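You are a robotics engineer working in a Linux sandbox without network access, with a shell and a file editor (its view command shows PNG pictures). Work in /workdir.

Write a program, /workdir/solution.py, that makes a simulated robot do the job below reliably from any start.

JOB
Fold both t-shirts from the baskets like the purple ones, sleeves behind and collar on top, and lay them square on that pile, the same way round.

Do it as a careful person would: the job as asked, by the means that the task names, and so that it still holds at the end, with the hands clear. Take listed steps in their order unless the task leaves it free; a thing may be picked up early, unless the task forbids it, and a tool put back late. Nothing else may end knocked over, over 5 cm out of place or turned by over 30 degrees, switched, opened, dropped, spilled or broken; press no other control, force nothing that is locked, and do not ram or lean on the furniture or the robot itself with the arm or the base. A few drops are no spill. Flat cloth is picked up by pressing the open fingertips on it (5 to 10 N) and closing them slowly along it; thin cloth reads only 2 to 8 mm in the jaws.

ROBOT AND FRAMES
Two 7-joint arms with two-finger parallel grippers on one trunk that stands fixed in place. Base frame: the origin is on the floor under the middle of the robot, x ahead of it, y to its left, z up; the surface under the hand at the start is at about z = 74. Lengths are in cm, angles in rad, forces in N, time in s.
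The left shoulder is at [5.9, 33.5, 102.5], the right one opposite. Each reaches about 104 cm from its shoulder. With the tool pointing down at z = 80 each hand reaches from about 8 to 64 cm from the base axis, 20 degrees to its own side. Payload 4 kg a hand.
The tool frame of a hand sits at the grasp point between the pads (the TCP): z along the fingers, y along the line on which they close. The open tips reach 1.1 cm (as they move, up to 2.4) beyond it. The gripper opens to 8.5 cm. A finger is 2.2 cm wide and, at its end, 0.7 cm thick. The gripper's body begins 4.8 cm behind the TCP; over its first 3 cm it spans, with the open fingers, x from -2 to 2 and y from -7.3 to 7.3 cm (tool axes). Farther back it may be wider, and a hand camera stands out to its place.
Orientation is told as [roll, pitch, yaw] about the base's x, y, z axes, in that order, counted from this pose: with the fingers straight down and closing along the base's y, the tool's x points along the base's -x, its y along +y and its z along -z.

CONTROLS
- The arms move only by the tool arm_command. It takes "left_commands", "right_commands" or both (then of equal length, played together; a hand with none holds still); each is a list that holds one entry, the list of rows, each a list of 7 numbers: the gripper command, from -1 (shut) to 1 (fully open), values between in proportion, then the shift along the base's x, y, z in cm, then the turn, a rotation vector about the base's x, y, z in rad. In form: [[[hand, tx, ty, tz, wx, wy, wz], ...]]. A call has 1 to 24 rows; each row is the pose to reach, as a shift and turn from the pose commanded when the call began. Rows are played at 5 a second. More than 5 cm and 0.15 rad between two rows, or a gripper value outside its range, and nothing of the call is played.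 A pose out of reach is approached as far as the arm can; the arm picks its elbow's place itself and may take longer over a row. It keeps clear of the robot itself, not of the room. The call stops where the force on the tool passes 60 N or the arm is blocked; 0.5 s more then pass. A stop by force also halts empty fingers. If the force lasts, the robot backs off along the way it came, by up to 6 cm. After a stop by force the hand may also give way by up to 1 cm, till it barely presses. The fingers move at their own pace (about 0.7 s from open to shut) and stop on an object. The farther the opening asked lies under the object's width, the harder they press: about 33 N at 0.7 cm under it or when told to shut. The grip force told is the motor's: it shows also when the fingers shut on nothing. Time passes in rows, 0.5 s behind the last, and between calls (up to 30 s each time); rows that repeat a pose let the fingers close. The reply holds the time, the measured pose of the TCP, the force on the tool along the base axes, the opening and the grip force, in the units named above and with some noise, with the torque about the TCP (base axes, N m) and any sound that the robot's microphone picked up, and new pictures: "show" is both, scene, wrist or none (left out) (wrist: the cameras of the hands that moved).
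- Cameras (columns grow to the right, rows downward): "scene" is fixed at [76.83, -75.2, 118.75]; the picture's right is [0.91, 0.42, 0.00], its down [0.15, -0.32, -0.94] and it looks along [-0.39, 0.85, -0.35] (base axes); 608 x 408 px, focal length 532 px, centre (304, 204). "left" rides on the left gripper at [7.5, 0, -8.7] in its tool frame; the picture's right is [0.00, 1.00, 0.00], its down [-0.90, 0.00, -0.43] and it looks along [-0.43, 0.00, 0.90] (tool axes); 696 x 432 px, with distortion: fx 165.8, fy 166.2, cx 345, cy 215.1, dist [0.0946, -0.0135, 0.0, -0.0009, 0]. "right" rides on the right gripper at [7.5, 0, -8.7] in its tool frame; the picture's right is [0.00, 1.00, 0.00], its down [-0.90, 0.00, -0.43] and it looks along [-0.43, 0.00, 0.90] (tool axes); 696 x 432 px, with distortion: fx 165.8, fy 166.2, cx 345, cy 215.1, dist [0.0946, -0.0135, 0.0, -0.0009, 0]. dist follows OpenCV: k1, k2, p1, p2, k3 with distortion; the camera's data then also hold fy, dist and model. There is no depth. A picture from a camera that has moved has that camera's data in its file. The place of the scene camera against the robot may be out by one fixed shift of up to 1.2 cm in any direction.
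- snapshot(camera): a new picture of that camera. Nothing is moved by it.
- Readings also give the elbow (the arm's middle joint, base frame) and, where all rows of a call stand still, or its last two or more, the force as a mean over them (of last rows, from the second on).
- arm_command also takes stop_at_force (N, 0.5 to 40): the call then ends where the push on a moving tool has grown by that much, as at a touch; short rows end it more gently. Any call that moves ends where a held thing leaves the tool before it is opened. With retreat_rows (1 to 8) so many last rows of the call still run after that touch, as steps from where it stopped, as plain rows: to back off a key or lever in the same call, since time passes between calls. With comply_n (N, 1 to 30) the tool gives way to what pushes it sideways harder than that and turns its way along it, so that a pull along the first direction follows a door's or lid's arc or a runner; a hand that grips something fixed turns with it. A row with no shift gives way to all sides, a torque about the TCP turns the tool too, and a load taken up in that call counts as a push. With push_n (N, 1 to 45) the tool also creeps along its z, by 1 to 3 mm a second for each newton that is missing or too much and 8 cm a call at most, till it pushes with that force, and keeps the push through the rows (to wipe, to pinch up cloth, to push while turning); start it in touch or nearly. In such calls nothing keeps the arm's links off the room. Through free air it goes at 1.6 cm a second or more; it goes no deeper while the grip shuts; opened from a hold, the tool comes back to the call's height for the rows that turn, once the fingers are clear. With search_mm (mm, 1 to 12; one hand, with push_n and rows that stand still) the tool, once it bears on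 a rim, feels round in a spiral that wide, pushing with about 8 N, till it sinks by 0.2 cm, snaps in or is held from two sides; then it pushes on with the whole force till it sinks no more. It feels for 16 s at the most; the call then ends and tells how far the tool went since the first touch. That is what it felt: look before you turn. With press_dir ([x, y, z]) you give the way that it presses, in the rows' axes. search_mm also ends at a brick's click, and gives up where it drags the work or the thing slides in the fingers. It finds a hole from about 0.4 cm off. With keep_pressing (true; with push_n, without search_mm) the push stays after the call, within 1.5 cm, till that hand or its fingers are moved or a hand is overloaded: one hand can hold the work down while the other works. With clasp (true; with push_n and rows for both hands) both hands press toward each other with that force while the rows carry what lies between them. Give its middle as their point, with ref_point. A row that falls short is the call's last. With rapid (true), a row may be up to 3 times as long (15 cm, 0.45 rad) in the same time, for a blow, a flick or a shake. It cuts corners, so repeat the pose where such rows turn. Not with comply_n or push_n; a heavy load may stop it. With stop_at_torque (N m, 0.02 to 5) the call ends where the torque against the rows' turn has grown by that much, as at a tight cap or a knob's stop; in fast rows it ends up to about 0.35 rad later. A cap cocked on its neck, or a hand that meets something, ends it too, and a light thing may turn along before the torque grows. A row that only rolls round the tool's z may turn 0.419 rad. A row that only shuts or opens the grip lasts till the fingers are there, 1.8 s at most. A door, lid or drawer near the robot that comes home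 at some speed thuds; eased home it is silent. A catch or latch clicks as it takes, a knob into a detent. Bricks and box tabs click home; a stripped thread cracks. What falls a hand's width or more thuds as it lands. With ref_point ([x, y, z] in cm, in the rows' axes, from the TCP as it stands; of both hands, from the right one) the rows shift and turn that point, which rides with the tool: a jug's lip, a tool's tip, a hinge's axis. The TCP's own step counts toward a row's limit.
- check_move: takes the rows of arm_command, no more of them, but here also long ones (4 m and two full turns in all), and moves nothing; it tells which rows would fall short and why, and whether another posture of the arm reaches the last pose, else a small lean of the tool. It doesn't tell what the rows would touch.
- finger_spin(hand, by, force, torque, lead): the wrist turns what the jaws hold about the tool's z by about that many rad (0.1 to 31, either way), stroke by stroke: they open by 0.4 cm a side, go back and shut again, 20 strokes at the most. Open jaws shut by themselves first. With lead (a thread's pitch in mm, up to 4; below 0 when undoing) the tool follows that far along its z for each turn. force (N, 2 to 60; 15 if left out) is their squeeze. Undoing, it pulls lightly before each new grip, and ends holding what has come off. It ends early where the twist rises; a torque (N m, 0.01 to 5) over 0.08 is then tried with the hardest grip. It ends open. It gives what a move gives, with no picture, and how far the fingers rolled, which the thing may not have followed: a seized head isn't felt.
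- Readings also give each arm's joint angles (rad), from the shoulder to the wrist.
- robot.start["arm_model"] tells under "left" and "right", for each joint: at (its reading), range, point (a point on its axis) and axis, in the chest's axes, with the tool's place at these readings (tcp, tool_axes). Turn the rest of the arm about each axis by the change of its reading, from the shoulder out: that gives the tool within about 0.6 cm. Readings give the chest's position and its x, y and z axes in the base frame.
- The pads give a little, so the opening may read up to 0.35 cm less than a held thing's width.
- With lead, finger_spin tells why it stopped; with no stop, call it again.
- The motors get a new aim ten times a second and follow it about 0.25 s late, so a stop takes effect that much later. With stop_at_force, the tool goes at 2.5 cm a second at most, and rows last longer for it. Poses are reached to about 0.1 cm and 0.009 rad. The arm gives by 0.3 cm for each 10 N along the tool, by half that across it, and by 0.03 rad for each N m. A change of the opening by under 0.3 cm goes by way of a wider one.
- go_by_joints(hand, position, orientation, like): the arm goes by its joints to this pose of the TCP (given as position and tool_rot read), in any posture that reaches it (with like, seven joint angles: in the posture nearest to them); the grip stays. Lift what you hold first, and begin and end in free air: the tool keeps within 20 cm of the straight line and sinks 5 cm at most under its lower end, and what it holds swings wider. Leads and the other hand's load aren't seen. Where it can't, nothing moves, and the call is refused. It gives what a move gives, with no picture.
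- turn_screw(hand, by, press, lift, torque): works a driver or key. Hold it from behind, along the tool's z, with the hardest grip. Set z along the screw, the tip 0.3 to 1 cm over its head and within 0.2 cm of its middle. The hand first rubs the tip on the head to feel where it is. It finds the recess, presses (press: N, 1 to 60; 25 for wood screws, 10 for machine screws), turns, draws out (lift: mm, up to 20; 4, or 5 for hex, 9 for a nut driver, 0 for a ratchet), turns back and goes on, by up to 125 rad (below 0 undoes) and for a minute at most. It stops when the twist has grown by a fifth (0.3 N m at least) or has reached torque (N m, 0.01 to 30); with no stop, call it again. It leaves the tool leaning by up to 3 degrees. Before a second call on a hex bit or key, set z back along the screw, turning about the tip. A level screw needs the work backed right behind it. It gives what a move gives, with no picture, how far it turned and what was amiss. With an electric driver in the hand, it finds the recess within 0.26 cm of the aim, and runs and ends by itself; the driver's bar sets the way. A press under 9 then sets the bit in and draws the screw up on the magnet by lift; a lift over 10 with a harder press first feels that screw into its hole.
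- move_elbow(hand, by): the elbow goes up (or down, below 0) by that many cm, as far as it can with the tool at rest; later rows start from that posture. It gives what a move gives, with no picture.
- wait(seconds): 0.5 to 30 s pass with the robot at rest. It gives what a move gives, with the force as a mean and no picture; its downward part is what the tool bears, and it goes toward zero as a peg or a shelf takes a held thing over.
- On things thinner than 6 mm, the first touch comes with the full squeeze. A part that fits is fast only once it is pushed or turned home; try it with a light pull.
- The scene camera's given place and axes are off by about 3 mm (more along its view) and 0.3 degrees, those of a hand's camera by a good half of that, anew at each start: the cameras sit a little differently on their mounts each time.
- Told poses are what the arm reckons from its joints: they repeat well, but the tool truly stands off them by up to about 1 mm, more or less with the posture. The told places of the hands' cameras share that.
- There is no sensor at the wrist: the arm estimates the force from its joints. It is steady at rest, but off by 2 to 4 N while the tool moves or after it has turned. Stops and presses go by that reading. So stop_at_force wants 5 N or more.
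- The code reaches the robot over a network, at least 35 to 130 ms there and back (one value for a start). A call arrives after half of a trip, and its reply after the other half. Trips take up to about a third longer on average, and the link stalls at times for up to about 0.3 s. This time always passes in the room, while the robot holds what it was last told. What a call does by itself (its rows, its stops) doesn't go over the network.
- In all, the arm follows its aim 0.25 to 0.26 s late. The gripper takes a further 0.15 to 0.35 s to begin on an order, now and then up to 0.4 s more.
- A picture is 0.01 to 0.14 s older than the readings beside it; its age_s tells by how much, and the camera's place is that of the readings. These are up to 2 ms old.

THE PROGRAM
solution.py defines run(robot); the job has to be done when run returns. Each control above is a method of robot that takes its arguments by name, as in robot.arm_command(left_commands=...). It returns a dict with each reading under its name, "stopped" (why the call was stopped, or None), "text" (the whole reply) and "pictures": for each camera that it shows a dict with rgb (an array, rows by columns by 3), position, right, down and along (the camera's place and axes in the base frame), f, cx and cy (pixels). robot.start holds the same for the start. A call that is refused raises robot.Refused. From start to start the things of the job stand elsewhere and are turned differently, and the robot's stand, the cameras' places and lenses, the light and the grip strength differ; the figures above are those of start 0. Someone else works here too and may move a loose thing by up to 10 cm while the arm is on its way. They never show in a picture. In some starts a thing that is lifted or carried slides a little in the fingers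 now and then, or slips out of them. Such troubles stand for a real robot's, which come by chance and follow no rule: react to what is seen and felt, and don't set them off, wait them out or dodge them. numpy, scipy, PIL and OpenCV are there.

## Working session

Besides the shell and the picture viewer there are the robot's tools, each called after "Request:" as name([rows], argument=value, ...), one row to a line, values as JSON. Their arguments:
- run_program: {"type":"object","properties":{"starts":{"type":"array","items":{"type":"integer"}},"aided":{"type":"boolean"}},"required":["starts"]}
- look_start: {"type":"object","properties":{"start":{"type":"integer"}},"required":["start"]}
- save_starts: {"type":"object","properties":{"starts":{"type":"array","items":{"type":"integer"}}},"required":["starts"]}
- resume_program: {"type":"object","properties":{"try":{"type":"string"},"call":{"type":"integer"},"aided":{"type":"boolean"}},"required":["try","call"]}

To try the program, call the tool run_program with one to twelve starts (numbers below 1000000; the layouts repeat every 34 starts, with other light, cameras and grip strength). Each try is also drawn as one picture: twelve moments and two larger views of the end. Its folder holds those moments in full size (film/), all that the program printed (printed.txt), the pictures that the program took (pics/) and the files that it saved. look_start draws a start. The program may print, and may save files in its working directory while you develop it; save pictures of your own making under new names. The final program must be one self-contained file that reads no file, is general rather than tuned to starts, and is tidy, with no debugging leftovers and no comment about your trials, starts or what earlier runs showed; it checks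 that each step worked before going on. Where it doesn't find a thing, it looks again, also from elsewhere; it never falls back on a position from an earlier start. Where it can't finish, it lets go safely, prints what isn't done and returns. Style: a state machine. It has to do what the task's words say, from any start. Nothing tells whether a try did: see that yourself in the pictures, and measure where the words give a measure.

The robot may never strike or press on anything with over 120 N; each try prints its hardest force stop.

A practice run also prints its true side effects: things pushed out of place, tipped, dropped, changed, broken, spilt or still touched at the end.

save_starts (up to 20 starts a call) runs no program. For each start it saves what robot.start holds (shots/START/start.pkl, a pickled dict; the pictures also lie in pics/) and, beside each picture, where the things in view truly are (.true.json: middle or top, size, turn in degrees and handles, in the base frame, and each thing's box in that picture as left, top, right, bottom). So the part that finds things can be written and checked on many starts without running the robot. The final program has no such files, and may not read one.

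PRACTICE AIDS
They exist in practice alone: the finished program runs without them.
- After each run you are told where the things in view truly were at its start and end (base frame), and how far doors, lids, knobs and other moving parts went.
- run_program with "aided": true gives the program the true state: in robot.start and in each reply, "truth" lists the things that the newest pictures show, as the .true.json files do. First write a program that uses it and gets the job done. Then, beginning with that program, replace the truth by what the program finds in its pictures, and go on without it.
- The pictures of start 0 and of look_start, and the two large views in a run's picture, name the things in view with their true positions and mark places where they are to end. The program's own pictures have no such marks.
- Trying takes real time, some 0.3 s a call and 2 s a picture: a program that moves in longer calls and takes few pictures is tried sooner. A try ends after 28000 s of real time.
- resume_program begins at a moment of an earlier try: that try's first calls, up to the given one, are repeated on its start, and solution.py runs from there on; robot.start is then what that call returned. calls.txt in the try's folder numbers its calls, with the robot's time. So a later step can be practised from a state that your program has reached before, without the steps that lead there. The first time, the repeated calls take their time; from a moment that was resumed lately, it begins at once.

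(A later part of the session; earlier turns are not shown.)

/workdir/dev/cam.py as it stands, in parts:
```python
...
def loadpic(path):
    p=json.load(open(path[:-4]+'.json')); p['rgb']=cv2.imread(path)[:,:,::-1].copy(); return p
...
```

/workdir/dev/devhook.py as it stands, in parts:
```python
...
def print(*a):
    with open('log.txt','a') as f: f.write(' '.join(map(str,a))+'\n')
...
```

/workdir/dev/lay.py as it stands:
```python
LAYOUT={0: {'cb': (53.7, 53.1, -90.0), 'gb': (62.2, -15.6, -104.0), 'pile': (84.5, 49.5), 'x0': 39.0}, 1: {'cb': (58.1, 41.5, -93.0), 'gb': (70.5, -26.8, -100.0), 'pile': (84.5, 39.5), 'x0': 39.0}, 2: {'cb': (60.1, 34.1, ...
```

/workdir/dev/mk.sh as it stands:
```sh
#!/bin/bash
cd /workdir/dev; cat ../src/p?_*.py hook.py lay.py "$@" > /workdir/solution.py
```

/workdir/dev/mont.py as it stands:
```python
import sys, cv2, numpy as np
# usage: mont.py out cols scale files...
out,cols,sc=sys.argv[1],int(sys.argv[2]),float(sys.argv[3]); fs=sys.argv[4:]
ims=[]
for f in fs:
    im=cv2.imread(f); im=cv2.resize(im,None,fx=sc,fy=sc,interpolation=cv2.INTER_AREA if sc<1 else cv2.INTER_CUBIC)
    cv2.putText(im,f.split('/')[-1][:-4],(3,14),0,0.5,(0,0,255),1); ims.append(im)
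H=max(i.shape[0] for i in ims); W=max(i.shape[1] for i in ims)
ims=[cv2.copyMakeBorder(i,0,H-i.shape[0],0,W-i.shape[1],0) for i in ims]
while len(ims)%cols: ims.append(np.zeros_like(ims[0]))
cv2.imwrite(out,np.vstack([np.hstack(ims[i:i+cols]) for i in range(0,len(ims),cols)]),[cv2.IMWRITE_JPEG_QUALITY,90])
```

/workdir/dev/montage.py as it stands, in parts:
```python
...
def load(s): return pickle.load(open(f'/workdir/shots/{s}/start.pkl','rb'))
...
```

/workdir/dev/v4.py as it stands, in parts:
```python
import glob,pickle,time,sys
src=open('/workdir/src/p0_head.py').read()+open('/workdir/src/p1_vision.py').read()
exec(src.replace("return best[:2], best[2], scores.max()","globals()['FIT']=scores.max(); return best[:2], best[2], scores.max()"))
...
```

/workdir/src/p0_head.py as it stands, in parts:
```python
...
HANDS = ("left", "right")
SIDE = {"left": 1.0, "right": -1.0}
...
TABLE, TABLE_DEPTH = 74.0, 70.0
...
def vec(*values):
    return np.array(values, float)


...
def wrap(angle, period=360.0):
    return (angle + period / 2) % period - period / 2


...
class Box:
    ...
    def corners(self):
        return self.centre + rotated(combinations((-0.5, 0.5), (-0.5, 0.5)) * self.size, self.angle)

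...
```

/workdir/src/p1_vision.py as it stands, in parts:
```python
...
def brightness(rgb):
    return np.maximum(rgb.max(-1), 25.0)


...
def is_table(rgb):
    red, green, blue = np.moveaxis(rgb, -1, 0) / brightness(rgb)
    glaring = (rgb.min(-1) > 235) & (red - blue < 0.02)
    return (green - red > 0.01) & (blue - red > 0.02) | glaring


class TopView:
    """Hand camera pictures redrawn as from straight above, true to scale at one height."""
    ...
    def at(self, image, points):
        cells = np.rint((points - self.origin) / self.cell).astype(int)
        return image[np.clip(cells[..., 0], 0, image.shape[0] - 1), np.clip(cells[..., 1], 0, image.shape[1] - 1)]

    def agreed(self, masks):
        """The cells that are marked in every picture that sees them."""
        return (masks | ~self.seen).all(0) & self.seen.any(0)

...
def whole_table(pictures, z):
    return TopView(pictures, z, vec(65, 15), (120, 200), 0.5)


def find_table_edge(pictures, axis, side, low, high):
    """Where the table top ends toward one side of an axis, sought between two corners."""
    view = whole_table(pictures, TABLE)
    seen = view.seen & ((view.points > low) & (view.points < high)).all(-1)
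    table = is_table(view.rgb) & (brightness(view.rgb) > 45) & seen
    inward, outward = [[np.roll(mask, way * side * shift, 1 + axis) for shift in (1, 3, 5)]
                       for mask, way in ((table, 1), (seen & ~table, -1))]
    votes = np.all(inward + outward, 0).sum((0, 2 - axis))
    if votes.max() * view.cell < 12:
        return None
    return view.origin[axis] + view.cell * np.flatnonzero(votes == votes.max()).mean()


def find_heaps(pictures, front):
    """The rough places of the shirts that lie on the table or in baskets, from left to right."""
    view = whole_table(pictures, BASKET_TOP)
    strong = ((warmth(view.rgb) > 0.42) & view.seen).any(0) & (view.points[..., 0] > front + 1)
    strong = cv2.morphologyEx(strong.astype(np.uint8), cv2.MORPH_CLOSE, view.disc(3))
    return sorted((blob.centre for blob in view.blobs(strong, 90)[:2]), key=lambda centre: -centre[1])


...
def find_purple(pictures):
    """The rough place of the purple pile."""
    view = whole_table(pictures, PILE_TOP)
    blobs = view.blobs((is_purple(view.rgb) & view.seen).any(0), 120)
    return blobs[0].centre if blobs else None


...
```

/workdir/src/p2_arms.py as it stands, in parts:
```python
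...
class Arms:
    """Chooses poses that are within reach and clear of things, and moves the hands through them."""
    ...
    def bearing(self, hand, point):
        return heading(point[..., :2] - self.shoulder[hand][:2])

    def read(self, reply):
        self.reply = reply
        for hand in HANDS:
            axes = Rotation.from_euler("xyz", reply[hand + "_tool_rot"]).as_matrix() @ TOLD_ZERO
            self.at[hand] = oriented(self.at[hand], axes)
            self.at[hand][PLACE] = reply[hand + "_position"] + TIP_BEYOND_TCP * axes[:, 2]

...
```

```bash
cd /workdir/runs; for s in 345 360 362 365 369 371 373; do echo "== $s"; grep -h -i 'left the\|slip\|Trouble\|Error\|short' 012_start$s/log.txt | cut -c1-330 | head -4; tail -n 2 012_start$s/log.txt | cut -c1-200; done; grep -h -i 'left the\|slip' 008_start4/printed.txt 008_start72/printed.txt | cut -c1-300
```

```text
== 345
    raise Trouble(reply["stopped"] or "a pose was out of reach " + str([l[:200] for l in reply['text'].split('\n') if 'short' in l][:2]))
<run_path>.Trouble: stopped in row 4 (right hand): the force on the tool passed its limit at 68 N (the readings are from after the stop); the commanded pose is now the measured one
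<run_path>.Trouble: stopped in row 4 (right hand): the force on the tool passed its limit at 68 N (the readings are from after the stop); the commanded pose is now the measured one

== 360
    raise Trouble(reply["stopped"] or "a pose was out of reach " + str([l[:200] for l in reply['text'].split('\n') if 'short' in l][:2]))
<run_path>.Trouble: a pose was out of reach []
<run_path>.Trouble: a pose was out of reach []

== 362
    raise Trouble(reply["stopped"] or "a pose was out of reach " + str([l[:200] for l in reply['text'].split('\n') if 'short' in l][:2]))
<run_path>.Trouble: a pose was out of reach ['left hand out of reach, approached as far as the arm can: row 2 (row 2: the arm would meet the other arm; short by 1.6 cm and 0.0 rad)']
<run_path>.Trouble: a pose was out of reach ['left hand out of reach, approached as far as the arm can: row 2 (row 2: the arm would meet the other arm; short by 1.6 cm and 0.0 rad)']

== 365
    raise Trouble(reply["stopped"] or "a pose was out of reach " + str([l[:200] for l in reply['text'].split('\n') if 'short' in l][:2]))
<run_path>.Trouble: stopped in row 3 (right hand): the held thing left the tool; the commanded pose is now the measured one
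<run_path>.Trouble: stopped in row 3 (right hand): the held thing left the tool; the commanded pose is now the measured one

== 369
    raise Trouble(reply["stopped"] or "a pose was out of reach " + str([l[:200] for l in reply['text'].split('\n') if 'short' in l][:2]))
<run_path>.Trouble: stopped in row 19 (left hand): the held thing left the tool; the commanded pose is now the measured one
<run_path>.Trouble: stopped in row 19 (left hand): the held thing left the tool; the commanded pose is now the measured one

== 371
    raise Trouble(reply["stopped"] or "a pose was out of reach " + str([l[:200] for l in reply['text'].split('\n') if 'short' in l][:2]))
<run_path>.Trouble: stopped in row 10 (right hand): the force on the tool passed its limit at 64 N (the readings are from after the stop); the commanded pose is now the measured one
<run_path>.Trouble: stopped in row 10 (right hand): the force on the tool passed its limit at 64 N (the readings are from after the stop); the commanded pose is now the measured one

== 373
    raise Trouble(reply["stopped"] or "a pose was out of reach " + str([l[:200] for l in reply['text'].split('\n') if 'short' in l][:2]))
<run_path>.Trouble: stopped in row 12 (left hand): the held thing left the tool; the commanded pose is now the measured one
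<run_path>.Trouble: stopped in row 12 (left hand): the held thing left the tool; the commanded pose is now the measured one

SHORT 45.6 stopped in row 4 (left hand): the held thing left the tool; the commanded pose is now the measured one ['left_joint angles: [-2.358, -0.56, -1.868, 1.559, -1.002, 1.038, 0.963]', 'chest axes: [[1.0, -0.0001, -0.0004], [0.0001, 1.0, 0.0002], [0.0004, -0.0002, 1.0]]']
[laid] t=39.8 real=194 stopped in row 4 (left hand): the held thing left the tool; the comman | l [64.8, 26.8, 107.1] F[2.5, -1.1, 1.2] w0.0 g16.6 | r [65.0, -22.0, 105.9] F[2.4, -1.4, -2.8] w0.27 g19.8
SHORT 9.3 stopped in row 20 (left hand): the held thing left the tool; the commanded pose is now the measured one ['left_joint angles: [-1.937, -0.367, -1.609, 1.517, -0.695, 1.206, 0.71]', 'chest axes: [[1.0, -0.0001, -0.0003], [0.0001, 1.0, -0.0001], [0.0003, 0.0001, 1.0]]']
[hang] t=37.1 real=192 stopped in row 20 (left hand): the held thing left the tool; the comma | l [55.0, 21.8, 115.5] F[-1.7, 0.2, -2.4] w0.0 g36.0 | r [62.9, -16.7, 115.2] F[-0.7, -0.9, -1.1] w0.32 g45.2
```

```bash
cd /workdir; ls runs/010_start72 runs/011_start72 runs/009_start4; cat dev/e5.py | head -150
```

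```text
runs/009_start4:
calls.txt
film
film.png
log.txt
pics
printed.txt
solution.py

runs/010_start72:
calls.txt
film
film.png
log.txt
pics
printed.txt
solution.py

runs/011_start72:
calls.txt
film
film.png
log.txt
pics
printed.txt
solution.py
def run(robot):
    b=Bot(robot)
    b.move(left=pose((56,17,95),0,0,g=gw(3)),right=pose((58,-12,95),0,0,g=gw(3)))
    b.pinch({'left':(56.9,16.9),'right':(59.7,-11.2)},3,'push',{'left':0,'right':0},n=1)
    L,R=b.q['left'],b.q['right']
    b.move(left=[sh(L,dx=-3,dz=10),pose((42,17,119),25,0,g=-1),pose((66,16.5,119),35,0,g=-1)],right=[sh(R,dx=-3,dz=10),pose((42,-11.5,119),25,0,g=-1),pose((66,-12.5,119),35,0,g=-1)],show='both'); b.log('hang',True)
    P=[(68,113,35),(62,104,30),(38,82,0),(28,77.5,0)]
    b.move(left=[pose((x,16.5,z),t,0,g=-1) for x,z,t in P],right=[pose((x,-12.5,z),t,0,g=-1) for x,z,t in P]); b.log('laid')
    L,R=b.q['left'],b.q['right']
    b.move(left=[sh(L,g=0,dz=0.3),sh(L,g=0,dz=0.6),sh(L,dz=10,g=0),pose((48,2,100),25,0)],right=[sh(R,g=0,dz=0.3),sh(R,g=0,dz=0.6),sh(R,dz=10,g=0),pose((40,-35,105),0,0)],show='both'); b.log('look',True)
```

```bash
cd /workdir; sed -n '/^def run/,$p' runs/010_start72/solution.py | cut -c1-260 | head -70; fs=""; for s in 4 38 72 106 140 174; do fs="$fs $(ls runs/010_start$s/pics/*left.png | tail -1)"; done; for s in 4 38 72 106 140 174; do fs="$fs $(ls runs/009_start$s/pics/*left.png | tail -1)"; done; python3 dev/mont.py view/a.jpg 4 0.55 $fs
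```

```text
def run(robot):
    b=Bot(robot)
    k=START//34
    mode,w,n=[('push',4,2),(0.3,4,4),('push',3,1),(0.4,3,2),('push',5,3),('push',2.2,1)][k]
    print(mode,w,n,np.degrees(b.q['left'][5]),np.degrees(b.q['right'][5]))
    b.move(left=pose((45,36,100),0,0,-45),right=pose((45,-35,105),0,0,0)); b.log('turn')
    b.pinch({'left':(31.5,43.7)},w,mode,{'left':-45},z=74.6,n=n)
    q=b.q['left']
    b.go('left',sh(q,z=100),pose((45,30,120),35,0,g=-1),pose((68,4,120),45,-25,g=-1),pose((68,4,110),35,-25,g=-1),pose((35,4,82),0,0,g=-1),pose((29,4,78),0,0,g=-1)); b.log('lay')
    q=b.q['left']
    b.go('left',sh(q,g=0),sh(q,dz=10,g=0),pose((48,4,105),25,0),show='wrist'); b.log('look',True)
    oc=np.array(b.T['own_corners'])[:,:2]; c=np.array(b.T['centre'][:2])
    far,near=(oc[2],oc[3]) if oc[2,0]>oc[3,0] else (oc[3],oc[2])
    b.move(left=pose((30,14,100),0,0),right=pose((60,-12,100),0,0,30))
    b.pinch({'left':near,'right':far},w,mode,n=n)
    L,R=b.q['left'],b.q['right']
    b.move(left=[sh(L,dz=15),pose((48,20,116),25,-20,g=-1),pose((64,22,116),35,-20,g=-1)],right=[sh(R,dz=15),pose((62,-14,116),30,20,g=-1),pose((64,-18,116),35,20,g=-1)],show='both'); b.log('hang',True)
    b.move(left=[pose((66,22,108),35,-20,g=-1),pose((42,18,84),0,0,g=-1),pose((31,17.5,78),0,0,g=-1)],right=[pose((66,-18,108),35,20,g=-1),pose((42,-22,84),0,0,g=-1),pose((30,-23,78),0,0,g=-1)]); b.log('laid')
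    b.move(left=[pose((38,16,78),0,0,g=-1)],right=[pose((38,-22,78),0,0,g=-1)]) if 0 else None
    L,R=b.q['left'],b.q['right']
    b.move(left=[sh(L,g=0),sh(L,dz=10,g=0),pose((48,4,105),25,0)],right=[sh(R,g=0),sh(R,dz=10,g=0),pose((40,-35,105),0,0)],show='both'); b.log('look',True)
```

View /workdir/view/a.jpg

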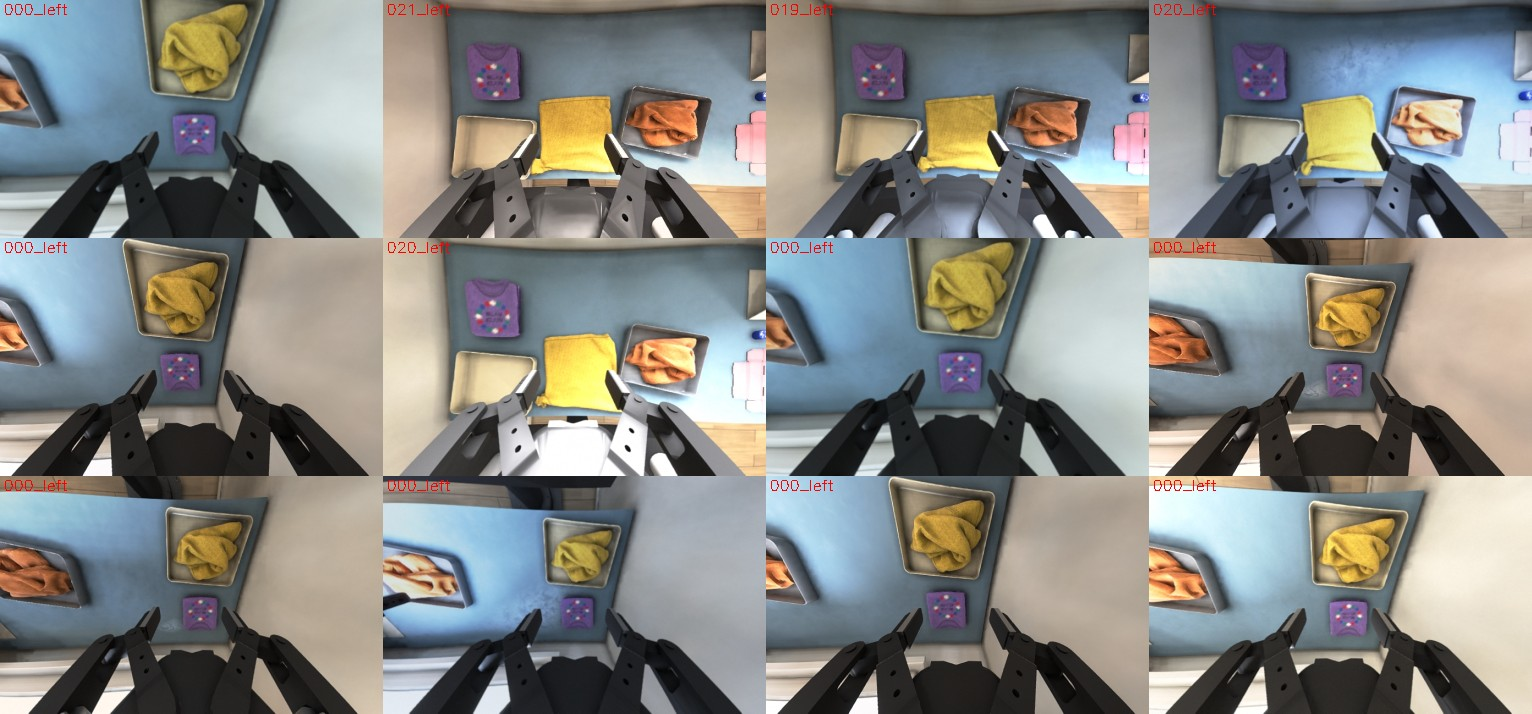

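```bash
mkdir -p /workdir/dev && cd /workdir/dev && cat > lib.py <<'E'
import glob,pickle,time,sys,os
sys.path.insert(0,'/workdir/dev')
exec(''.join(open(f).read() for f in sorted(glob.glob('/workdir/src/p?_*.py'))))
from cam import loadpic
exec(open('/workdir/dev/lay.py').read())
def img(view,S=None,layer=None):
    out=np.zeros(view.rgb.shape[1:],np.float32)
    for k in range(len(view.rgb))[::-1] if layer is None else [layer]: out[view.seen[k]]=view.rgb[k][view.seen[k]]
    return np.ascontiguousarray(out.clip(0,255).astype(np.uint8)[::-1,::-1,::-1])
def px(view,p):
    c=(np.asarray(p)[...,:2]-view.origin)/view.cell; H,W=view.points.shape[:2]
    return np.rint(np.stack([W-1-c[...,1],H-1-c[...,0]],-1)).astype(np.int32)
def dot(im,view,p,col,r=3): cv2.circle(im,tuple(int(v) for v in px(view,p)),r,col,-1)
def poly(im,view,P,col,closed=True): cv2.polylines(im,[px(view,P)],closed,col,1)
def sheet(ims,cols,S=None,out='/workdir/view/a.jpg'):
    if S: ims=[cv2.resize(i,(S,S),interpolation=cv2.INTER_AREA) for i in ims]
    while len(ims)%cols: ims.append(np.zeros_like(ims[0]))
    cv2.imwrite(out,np.vstack([np.hstack(ims[i:i+cols]) for i in range(0,len(ims),cols)]),[cv2.IMWRITE_JPEG_QUALITY,90])
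def label(im,t,y=12): cv2.putText(im,str(t),(2,y),0,0.42,(0,0,255),1)
E
cat > v5.py <<'E'
from lib import *
ims=[]
for d in sorted(glob.glob('/workdir/runs/012_*'))[:9]:
    T=pickle.load(open(d+'/truth0.pkl','rb'))
    for h,nm in (('left','yellow t-shirt'),('right','orange t-shirt')):
        P=[loadpic(f'{d}/pics/001_{h}.png')]; t=T[nm]
        v=TopView(P,75.5,vec(*t['centre'][:2]),34,0.14); im=img(v)
        for k,c in enumerate(t['own_corners']): dot(im,v,c,[(255,0,0),(255,255,0),(0,0,255),(255,0,255)][k])
        dot(im,v,t['neck'],(0,0,0)); label(im,d[-3:]+str([c[2] for c in t['own_corners']])); ims.append(im)
sheet(ims,6)
E
python3 v5.py
```

```text
(no output)
```

View /workdir/view/a.jpg

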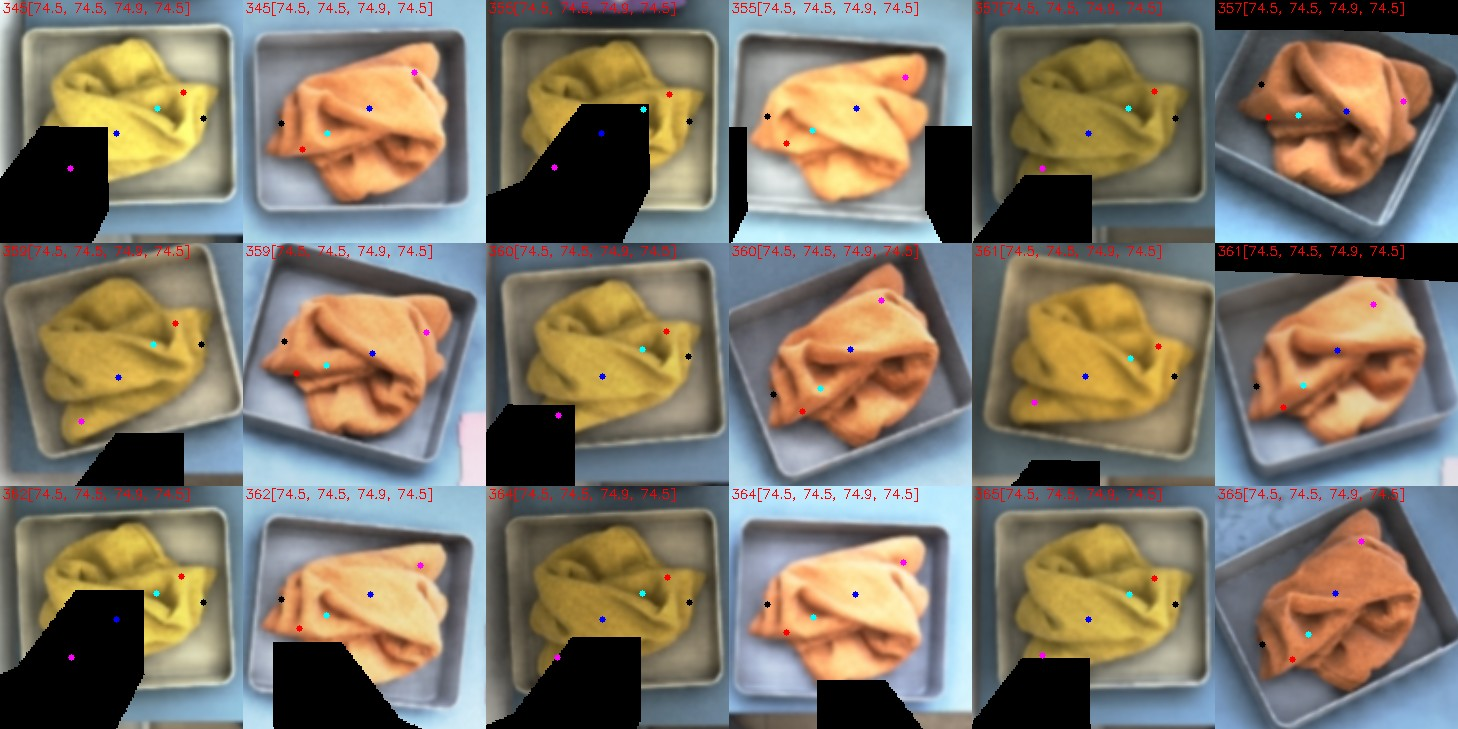

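```bash
cd /workdir/dev; cat > t3.py <<'E'
from lib import *
for n in range(34):
    s=pickle.load(open(f'/workdir/shots/{n}/start.pkl','rb'))
    class R: start=s
    a=Arms(R)
    print(n,*[(np.round(s[h+'_position']).astype(int).tolist(),np.round(s[h+'_joint angles'],1).tolist(),round(a.at[h][5])) for h in HANDS])
print(s['arm_model']['left']['range'])
E
python3 t3.py; cut -c1-420 ../runs/014_start401/log.txt | head -12
```

```text
0 ([47, 58, 109], [-0.2, 0.4, 0.6, 1.2, -0.3, 1.5, -2.4], 180) ([38, -1, 104], [0.8, 0.3, -0.0, 1.5, 0.0, 1.3, 2.3], 180)
1 ([46, 36, 107], [0.7, 0.4, 1.2, 1.5, -0.3, 1.5, -2.7], 180) ([53, -10, 101], [0.1, 0.6, -0.6, 1.2, 0.3, 1.4, 2.5], 180)
2 ([47, 27, 110], [-0.6, 0.5, -1.2, 1.4, 0.4, 1.6, 2.6], -180) ([45, -11, 105], [0.1, 0.4, -0.6, 1.4, 0.2, 1.4, 2.4], 180)
3 ([46, 28, 109], [-0.6, 0.4, -1.2, 1.4, 0.4, 1.5, 2.6], -180) ([45, -7, 105], [0.4, 0.4, -0.3, 1.3, 0.1, 1.4, 2.5], 180)
4 ([52, 33, 101], [-0.6, 0.6, -1.1, 1.5, 0.5, 1.4, 2.7], -180) ([45, -8, 107], [0.4, 0.4, -0.3, 1.3, 0.1, 1.4, 2.5], 180)
5 ([53, 46, 102], [0.3, 0.6, 1.1, 1.4, -0.6, 1.5, -2.4], 180) ([53, -13, 102], [0.1, 0.6, -0.6, 1.3, 0.3, 1.4, 2.5], 180)
6 ([45, 55, 109], [-0.0, 0.4, 0.7, 1.3, -0.2, 1.5, -2.4], 180) ([37, 6, 100], [0.9, 0.5, 0.0, 1.4, -0.0, 1.3, 2.3], 180)
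7 ([38, 51, 100], [-0.0, 0.2, 0.6, 1.8, -0.1, 1.2, -2.5], 180) ([45, 8, 104], [0.8, 0.7, 0.0, 1.0, -0.0, 1.5, 2.3], 180)
8 ([36, 47, 110], [-0.1, 0.0, 0.3, 1.6, -0.0, 1.5, -2.7], 180) ([37, 7, 107], [0.9, 0.5, 0.0, 1.2, -0.0, 1.5, 2.2], 180)
9 ([47, 27, 107], [-0.1, 0.3, -0.4, 1.5, 0.1, 1.4, 2.9], -180) ([53, -13, 102], [0.1, 0.6, -0.6, 1.3, 0.3, 1.4, 2.5], 180)
10 ([46, 47, 106], [0.4, 0.4, 1.1, 1.5, -0.4, 1.5, -2.4], 180) ([38, 0, 104], [0.8, 0.4, -0.0, 1.4, 0.0, 1.3, 2.3], 180)
11 ([47, 42, 107], [0.2, 0.3, 0.6, 1.5, -0.2, 1.4, -2.7], 180) ([38, -2, 106], [0.7, 0.3, -0.1, 1.4, 0.0, 1.4, 2.4], 180)
12 ([40, 50, 111], [-0.1, 0.2, 0.4, 1.5, -0.1, 1.5, -2.6], 180) ([37, 5, 98], [0.9, 0.5, 0.0, 1.4, -0.0, 1.2, 2.3], 180)
13 ([42, 47, 109], [0.5, 0.3, 1.2, 1.6, -0.3, 1.5, -2.5], 180) ([37, 5, 101], [0.9, 0.5, -0.0, 1.3, 0.0, 1.3, 2.2], 180)
14 ([52, 39, 102], [0.6, 0.6, 1.2, 1.5, -0.6, 1.4, -2.5], 180) ([53, -10, 100], [0.2, 0.6, -0.5, 1.2, 0.3, 1.4, 2.5], 180)
15 ([46, 61, 110], [-0.3, 0.4, 0.5, 1.2, -0.2, 1.6, -2.4], 180) ([37, 4, 107], [0.9, 0.4, -0.0, 1.2, 0.0, 1.5, 2.3], 180)
16 ([51, 55, 100], [-0.1, 0.5, 0.6, 1.4, -0.3, 1.3, -2.4], 180) ([37, 4, 101], [0.9, 0.4, -0.0, 1.4, 0.0, 1.3, 2.3], 180)
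17 ([51, 55, 101], [-0.0, 0.6, 0.8, 1.3, -0.4, 1.4, -2.4], 180) ([37, 6, 108], [0.9, 0.4, 0.0, 1.2, -0.0, 1.5, 2.3], 180)
18 ([49, 41, 101], [0.3, 0.4, 0.7, 1.6, -0.2, 1.3, -2.7], 180) ([38, -2, 107], [0.8, 0.3, -0.0, 1.4, 0.0, 1.4, 2.4], 180)
19 ([43, 46, 106], [0.5, 0.3, 1.1, 1.6, -0.3, 1.4, -2.5], 180) ([37, 5, 109], [0.9, 0.4, 0.0, 1.2, -0.0, 1.5, 2.3], 180)
20 ([45, 44, 111], [0.1, 0.2, 0.4, 1.4, -0.1, 1.5, -2.8], 180) ([37, -4, 109], [0.7, 0.3, -0.0, 1.4, 0.0, 1.5, 2.4], 180)
21 ([42, 35, 111], [-1.0, 0.6, -1.7, 1.5, 0.6, 1.7, 2.5], -180) ([45, -7, 109], [0.4, 0.4, -0.3, 1.2, 0.1, 1.5, 2.5], 180)
22 ([45, 30, 110], [-0.4, 0.2, -0.6, 1.4, 0.1, 1.5, 2.9], -180) ([45, -11, 108], [0.2, 0.4, -0.5, 1.3, 0.2, 1.5, 2.5], 180)
23 ([43, 38, 108], [0.8, 0.3, 1.2, 1.6, -0.2, 1.4, -2.7], 180) ([45, -8, 104], [0.4, 0.4, -0.3, 1.4, 0.1, 1.4, 2.5], 180)
24 ([44, 49, 110], [0.4, 0.3, 1.1, 1.5, -0.3, 1.5, -2.4], 180) ([38, -3, 109], [0.8, 0.3, 0.0, 1.4, -0.0, 1.5, 2.4], 180)
25 ([42, 40, 108], [0.9, 0.4, 1.5, 1.7, -0.4, 1.5, -2.5], 180) ([37, -4, 106], [0.7, 0.3, -0.1, 1.5, 0.0, 1.4, 2.4], 180)
26 ([39, 53, 111], [-0.1, 0.2, 0.6, 1.5, -0.1, 1.5, -2.5], 180) ([37, 7, 98], [0.9, 0.5, 0.1, 1.4, -0.0, 1.2, 2.3], 180)
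27 ([46, 28, 109], [-0.5, 0.3, -0.9, 1.4, 0.2, 1.5, 2.8], -180) ([53, -13, 101], [0.0, 0.6, -0.7, 1.3, 0.4, 1.4, 2.5], 180)
28 ([50, 38, 104], [0.2, 0.3, 0.4, 1.5, -0.1, 1.3, -2.9], 180) ([44, -12, 110], [0.1, 0.3, -0.6, 1.3, 0.2, 1.5, 2.5], 180)
29 ([44, 42, 110], [0.2, 0.2, 0.5, 1.5, -0.1, 1.5, -2.8], 180) ([38, -1, 110], [0.8, 0.3, 0.0, 1.3, 0.0, 1.5, 2.4], 180)
30 ([35, 52, 108], [-0.2, 0.1, 0.4, 1.7, -0.0, 1.4, -2.5], 180) ([38, 2, 101], [0.8, 0.4, -0.0, 1.4, 0.0, 1.3, 2.3], 180)
31 ([51, 47, 102], [0.2, 0.5, 0.8, 1.4, -0.4, 1.4, -2.5], 180) ([45, -8, 104], [0.4, 0.4, -0.3, 1.4, 0.1, 1.4, 2.5], 180)
32 ([39, 49, 111], [0.1, 0.1, 0.6, 1.5, -0.1, 1.5, -2.6], 180) ([37, 5, 104], [0.9, 0.5, 0.0, 1.3, 0.0, 1.4, 2.3], 180)
33 ([45, 31, 111], [0.9, 0.3, 1.1, 1.5, -0.2, 1.5, -2.9], 180) ([38, -2, 101], [0.7, 0.4, -0.0, 1.5, 0.0, 1.3, 2.3], 180)
[[-3.05433, 3.05433], [-2.19911, 2.19911], [-3.05433, 3.05433], [0.03491, 2.53073], [-3.05433, 3.05433], [-2.04204, 2.04204], [-3.05433, 3.05433]]
[survey] #4 t=6.3 real=11 | [56.6, 24.6, 108.2] F[1.0, 0.7, -0.2] w8.51 | [56.6, -16.5, 108.1] F[-0.3, 0.0, 2.3] w8.51
44.0 55.0 Box(centre=array([89.61778992, 34.94213722]), angle=np.float64(0.0), size=(22.9, 18.9), top=78.2) {'left': Box(centre=array([59.94481383, 34.9418883 ]), angle=np.float64(-12.5), size=(23.5, 28.0), top=78.0), 'right': Box(centre=array([ 81.72750504, -38.50107599]), angle=np.float64(-29.5), size=(23.5, 28.0), top=78.0)}
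{'stopped': None, 'text': 'every row is in reach', 'every row is in reach': '', 'truth': [{'name': 'yellow t-shirt', 'centre': [60.1, 35.9, 77.0], 'corners': [[52.4, 46.9, 75.2], [54.5, 25.9, 75.2], [70.3, 30.1, 74.9], [67.9, 42.2, 77.5]], 'top_z': 81.7, 'own_corners': [[58.6, 37.0, 74.5], [60.7, 30.6, 74.5], [62.0, 26.6, 74.9], [55.3, 44.4, 74.5]], 'lies_open': 0.24, 'neck': [57.7, 24.6, 74.5]}, {'name': 'orange t-s
   !! 6 check_move None ['right hand would fall short: row 1 (row 1: joint 4 at its end (1 is at the shoulder); short by 46.2 cm and 0.0 rad; no clear posture reaches the last pose from here)']
{'stopped': None, 'text': 'right hand would fall short: row 1 (row 1: joint 4 at its end (1 is at the shoulder); short by 46.2 cm and 0.0 rad; no clear posture reaches the last pose from here)', 'right hand would fall short': 'row 1 (row 1: joint 4 at its end (1 is at the shoulder); short by 46.2 cm and 0.0 rad; no clear posture reaches the last pose from here)', 'truth': [{'name': 'yellow t-shirt', 'centre': [60.1, 
   !! 7 check_move None ['right hand would fall short: row 1 (row 1: the arm would meet the other arm; short by 10.6 cm and 0.0 rad; no clear posture reaches the last pose from here; it does with the tool turned by [0.489, 0.0, 0.192] rad about the base axes)']
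{'stopped': None, 'text': 'right hand would fall short: row 1 (row 1: the arm would meet the other arm; short by 10.6 cm and 0.0 rad; no clear posture reaches the last pose from here; it does with the tool turned by [0.489, 0.0, 0.192] rad about the base axes)', 'right hand would fall short': 'row 1 (row 1: the arm would meet the other arm; short by 10.6 cm and 0.0 rad; no clear posture reaches the last pose from her
[room] #13 t=18.4 real=101 | [56.6, 24.6, 108.2] F[0.3, 1.8, -1.1] w8.51 | [50.1, -39.3, 108.2] F[-0.3, 0.2, 2.0] w8.51
Box(centre=array([ 59.1       , -42.86942127]), angle=np.float64(0.0), size=(23.5, 28.0), top=78.0) {'name': 'grey basket', 'centre': [59.2, -43.3, 76.0], 'size': [28.0, 23.5, 4.0], 'yaw': -90.0, 'tilt': 0, 'foot_top_z': [74.0, 78.0]}
shift 19.88537525884597
   !! 14 arm_command stopped in row 14 (left hand): the force on the tool passed its limit at 60 N (the readings are from after the stop); the commanded pose is now the measured one []
Traceback (most recent call last):
```

```bash
cd /workdir/dev; cat > t4.py <<'E'
from lib import *
for d in sorted(glob.glob('/workdir/runs/014_*')):
    if not os.path.exists(d+'/rec.pkl'): continue
    n=int(d.split('start')[1]); s=pickle.load(open(f'/workdir/shots/{n%34}/start.pkl','rb'))
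    class R: start=s
    a=Arms(R); E={h:[] for h in HANDS}
    for k,nm,kw,rep in pickle.load(open(d+'/rec.pkl','rb')):
        if 'left_position' not in rep: continue
        a.read(rep)
        for h in HANDS:
            j=np.array(rep[h+'_joint angles']); b=a.bearing(h,a.at[h])
            E[h].append((wrap(a.at[h][5]-(b-SIDE[h]*np.degrees(j[6]))),wrap(a.at[h][5]-(b-SIDE[h]*np.degrees(j[6]+j[4]*np.cos(j[5])))),j[4],j[5],j[6]))
    print(n,[(np.min(E[h],0).round(1).tolist(),np.max(E[h],0).round(1).tolist()) for h in HANDS])
E
python3 t4.py; ls ../runs/014_start391/pics; cd ..; python3 dev/mont.py view/a.jpg 2 1 runs/014_start391/pics/000_left.png runs/014_start391/pics/000_right.png $(ls runs/014_start391/pics/*png | sed -n 4,5p)
```

```text
378 [([-0.9, 0.1, 0.0, 1.0, -0.1], [0.2, 0.6, 0.0, 1.3, 0.0]), ([-11.3, -4.1, -0.3, 1.0, -0.4], [-0.3, -0.1, -0.0, 1.4, 0.1])]
381 [([-1.4, 0.3, -0.1, 1.0, 0.3], [8.2, 4.4, 0.1, 1.3, 0.6]), ([-13.5, -5.2, -0.5, 1.1, -0.5], [-7.9, -3.1, -0.2, 1.4, -0.1])]
382 [([-39.9, -14.6, -0.8, 0.5, -1.1], [51.3, 20.0, 0.7, 1.1, 1.1]), ([-56.3, -34.8, -1.1, 0.5, -0.5], [-5.1, 6.4, -0.1, 1.4, 1.9])]
383 [([-44.0, -13.0, -0.5, 0.6, -1.0], [26.7, 6.7, 0.6, 1.0, 0.7]), ([-48.6, -23.8, -0.8, 0.5, -0.7], [9.0, 3.6, 0.2, 1.3, 1.8])]
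391 [([3.1, 1.7, -0.2, 1.0, 0.2], [10.4, 5.4, -0.1, 1.1, 0.4]), ([-10.4, -4.0, -0.3, 1.0, -0.7], [7.3, 3.2, 0.1, 1.2, 0.0])]
392 [([-44.3, -35.8, -0.7, 0.3, -1.0], [47.6, 13.4, 0.4, 1.1, 1.2]), ([-40.9, -16.3, -1.2, 0.5, -1.1], [-1.4, 22.7, -0.1, 1.3, 1.6])]
401 [([5.5, -4.9, -0.7, 0.9, -0.2], [19.4, 2.7, -0.1, 1.0, -0.0]), ([-7.7, -4.5, -0.1, -0.1, -0.7], [9.2, 9.6, 0.1, 1.0, 0.4])]
404 [([-7.4, -6.9, -1.0, 0.9, -0.4], [32.3, 20.6, 0.0, 1.5, 1.7]), ([-79.0, -14.2, -1.3, 0.1, -1.1], [20.5, 12.1, 0.4, 1.3, 1.7])]
000_left.json
000_left.png
000_right.json
000_right.png
000_scene.json
000_scene.png
004_left.json
004_left.png
005_right.json
005_right.png
007_left.json
007_left.png
008_right.json
008_right.png
011_left.json
011_left.png
012_right.json
012_right.png
014_left.json
014_left.png
015_right.json
015_right.png
```

View /workdir/view/a.jpg

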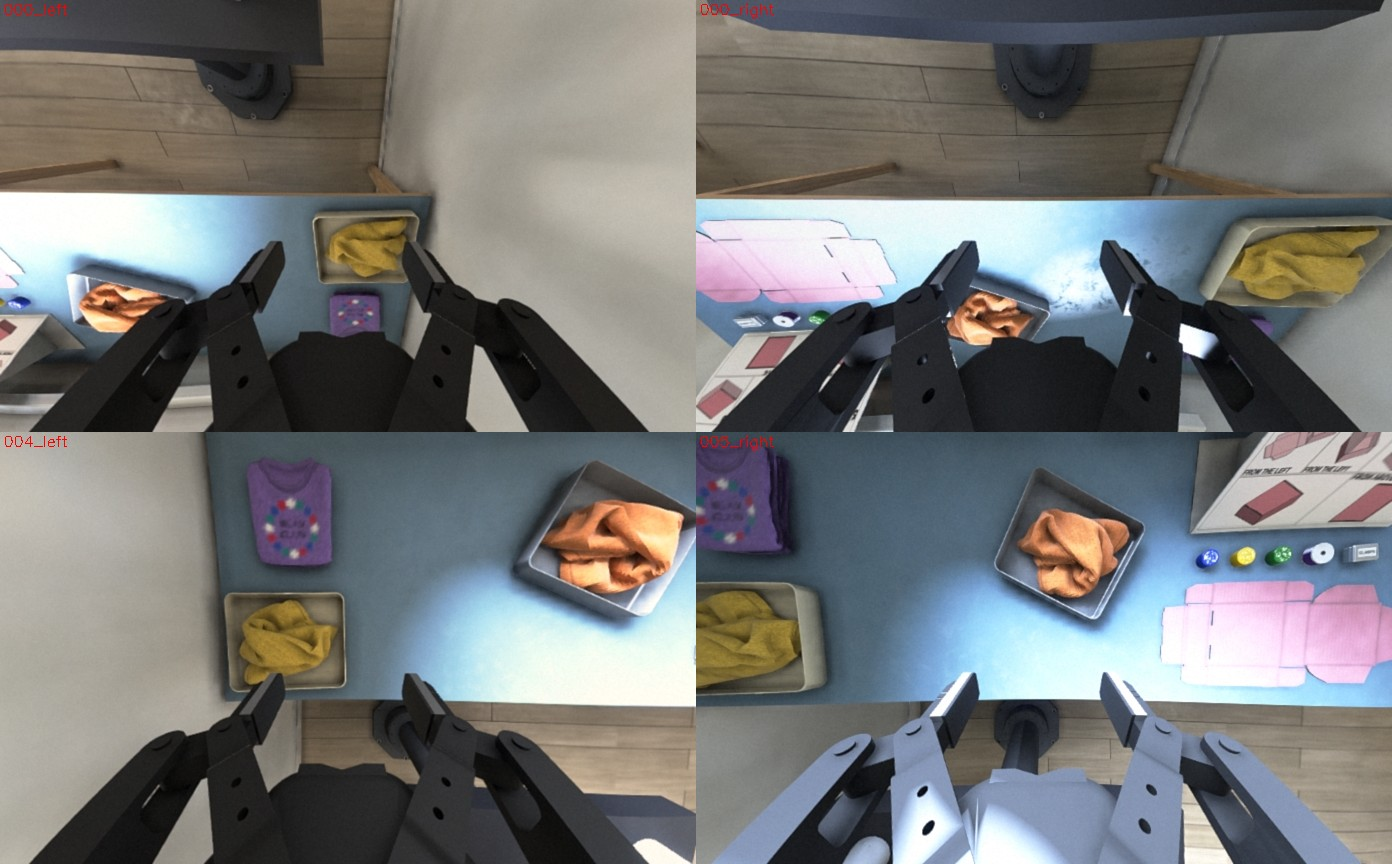

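```bash
cd /workdir/dev; python3 - <<'E'
import re
p='/workdir/src/p1_vision.py'; s=open(p).read()
s=s.replace('''    glaring = (rgb.min(-1) > 235) & (red - blue < 0.02)
    return (green - red > 0.01) & (blue - red > 0.02) | glaring''','''    glaring = (rgb.min(-1) > 205) & (green - red > -0.015) & (red - blue < 0.12)
    return (green - red > 0.01) & (blue - red > 0.02) | glaring''')
a=s.index('def find_table_edge'); b=s.index('def find_heaps')
s=s[:a]+'''def find_table_edge(pictures, axis, side, low, high):
    """Where the table top ends toward one side of an axis, sought between two corners."""
    view = whole_table(pictures, TABLE)
    seen = view.seen & ((view.points > low) & (view.points < high)).all(-1)
    table = is_table(view.rgb) & (brightness(view.rgb) > 40) & seen
    inward, outward = [[np.roll(mask, way * side * shift, 1 + axis) for shift in (1, 3, 5)]
                       for mask, way in ((table, 1), (seen & ~table, -1))]
    outermost = ~(np.maximum.accumulate(view.agreed(table)[::-side, ::-side], axis)[::-side, ::-side])
    votes = (np.all(inward + outward, 0).any(0) * (0.3 + 0.7 * np.roll(outermost, -3 * side, axis))).sum(1 - axis)
    if votes.max() * view.cell < 10:
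        return None
    return view.origin[axis] + view.cell * np.flatnonzero(votes > 0.8 * votes.max()).mean()


'''+s[b:]
open(p,'w').write(s)
E
cat > v6.py <<'E'
from lib import *
out=[]
for n in range(36):
    P=[loadpic(f'/workdir/shots/{n}/pics/000_{h}.png') for h in HANDS]; L=LAYOUT[n%34]
    x0=find_table_edge(P,0,-1,(0,-80),(70,110)); out.append(x0 and round(x0-L['x0'],1))
print(out)
for d in sorted(glob.glob('/workdir/runs/01[24]_*')):
    n=int(d.split('start')[1]); L=LAYOUT[n%34]; fs=sorted(glob.glob(d+'/pics/*t.png'))[:4]; P=[loadpic(f) for f in fs]
    x0=find_table_edge(P,0,-1,(0,-80),(70,110)); pp=find_purple(P[2:])
    w=pp is not None and find_table_edge(P,1,1,(L['x0']+3,pp[1]+7),(L['x0']+70,pp[1]+45))
    print(n,L['x0'],[(x and round(x-L['x0'],1)) for x in (find_table_edge(P[:2],0,-1,(0,-80),(70,110)),x0)],w and round(w-L['pile'][1],1))
E
python3 v6.py
```

```text
[np.float64(-0.2), np.float64(-0.2), np.float64(-0.2), np.float64(0.2), np.float64(-0.2), np.float64(-0.2), np.float64(0.0), np.float64(0.5), np.float64(0.0), np.float64(-0.2), np.float64(-0.2), np.float64(-0.2), np.float64(-0.2), np.float64(0.2), np.float64(0.2), np.float64(-0.5), np.float64(-0.2), np.float64(0.0), np.float64(0.2), np.float64(0.0), np.float64(0.0), np.float64(0.2), np.float64(0.0), np.float64(0.0), np.float64(0.0), np.float64(0.0), np.float64(-0.2), np.float64(0.2), np.float64(-0.2), np.float64(-0.2), np.float64(0.2), np.float64(-0.5), np.float64(0.2), np.float64(-0.2), np.float64(0.0), np.float64(-0.2)]
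345 34.0 [np.float64(-0.2), np.float64(0.0)] 20.2
355 19.0 [np.float64(30.0), np.float64(-0.2)] 20.0
357 44.0 [np.float64(0.2), np.float64(0.0)] None
359 39.0 [np.float64(0.0), np.float64(0.2)] 19.2
360 39.0 [np.float64(-0.2), np.float64(-0.2)] 20.2
361 44.0 [np.float64(0.2), np.float64(0.2)] 19.2
362 24.0 [np.float64(-0.8), np.float64(-0.2)] 19.5
364 34.0 [np.float64(-0.2), np.float64(0.0)] 19.2
365 39.0 [np.float64(-0.2), np.float64(-0.2)] 19.8
369 29.0 [np.float64(0.0), np.float64(-0.2)] 19.8
371 24.0 [np.float64(29.5), np.float64(0.0)] 19.2
373 24.0 [np.float64(0.2), np.float64(0.2)] 19.5
378 24.0 [np.float64(-0.2), np.float64(-0.5)] 20.0
381 19.0 [np.float64(30.0), np.float64(20.0)] 19.8
382 44.0 [np.float64(-0.2), np.float64(0.0)] 19.8
383 39.0 [np.float64(-0.2), np.float64(-0.2)] 19.8
391 44.0 [np.float64(0.0), np.float64(-0.2)] None
392 49.0 [np.float64(0.0), np.float64(0.2)] 19.8
401 44.0 [np.float64(-0.2), np.float64(-0.2)] None
404 19.0 [np.float64(0.0), np.float64(-0.2)] 19.8
```

```bash
cd /workdir/dev; cat > v7.py <<'E'
from lib import *
ims=[]
for d in ['014_start381','012_start355','012_start371','014_start391','014_start401']:
    d='/workdir/runs/'+d; fs=sorted(glob.glob(d+'/pics/*t.png'))[:4]; P=[loadpic(f) for f in fs]
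    v=whole_table(P,TABLE)
    for k in range(4):
        im=img(v,layer=k); m=(is_table(v.rgb[k])&(brightness(v.rgb[k])>40)&v.seen[k])[::-1,::-1]
        im[m&((np.indices(m.shape).sum(0)%4)==0)]=(0,255,0); label(im,d[-3:]); ims.append(im)
sheet(ims,4)
E
python3 v7.py
```

```text
(no output)
```

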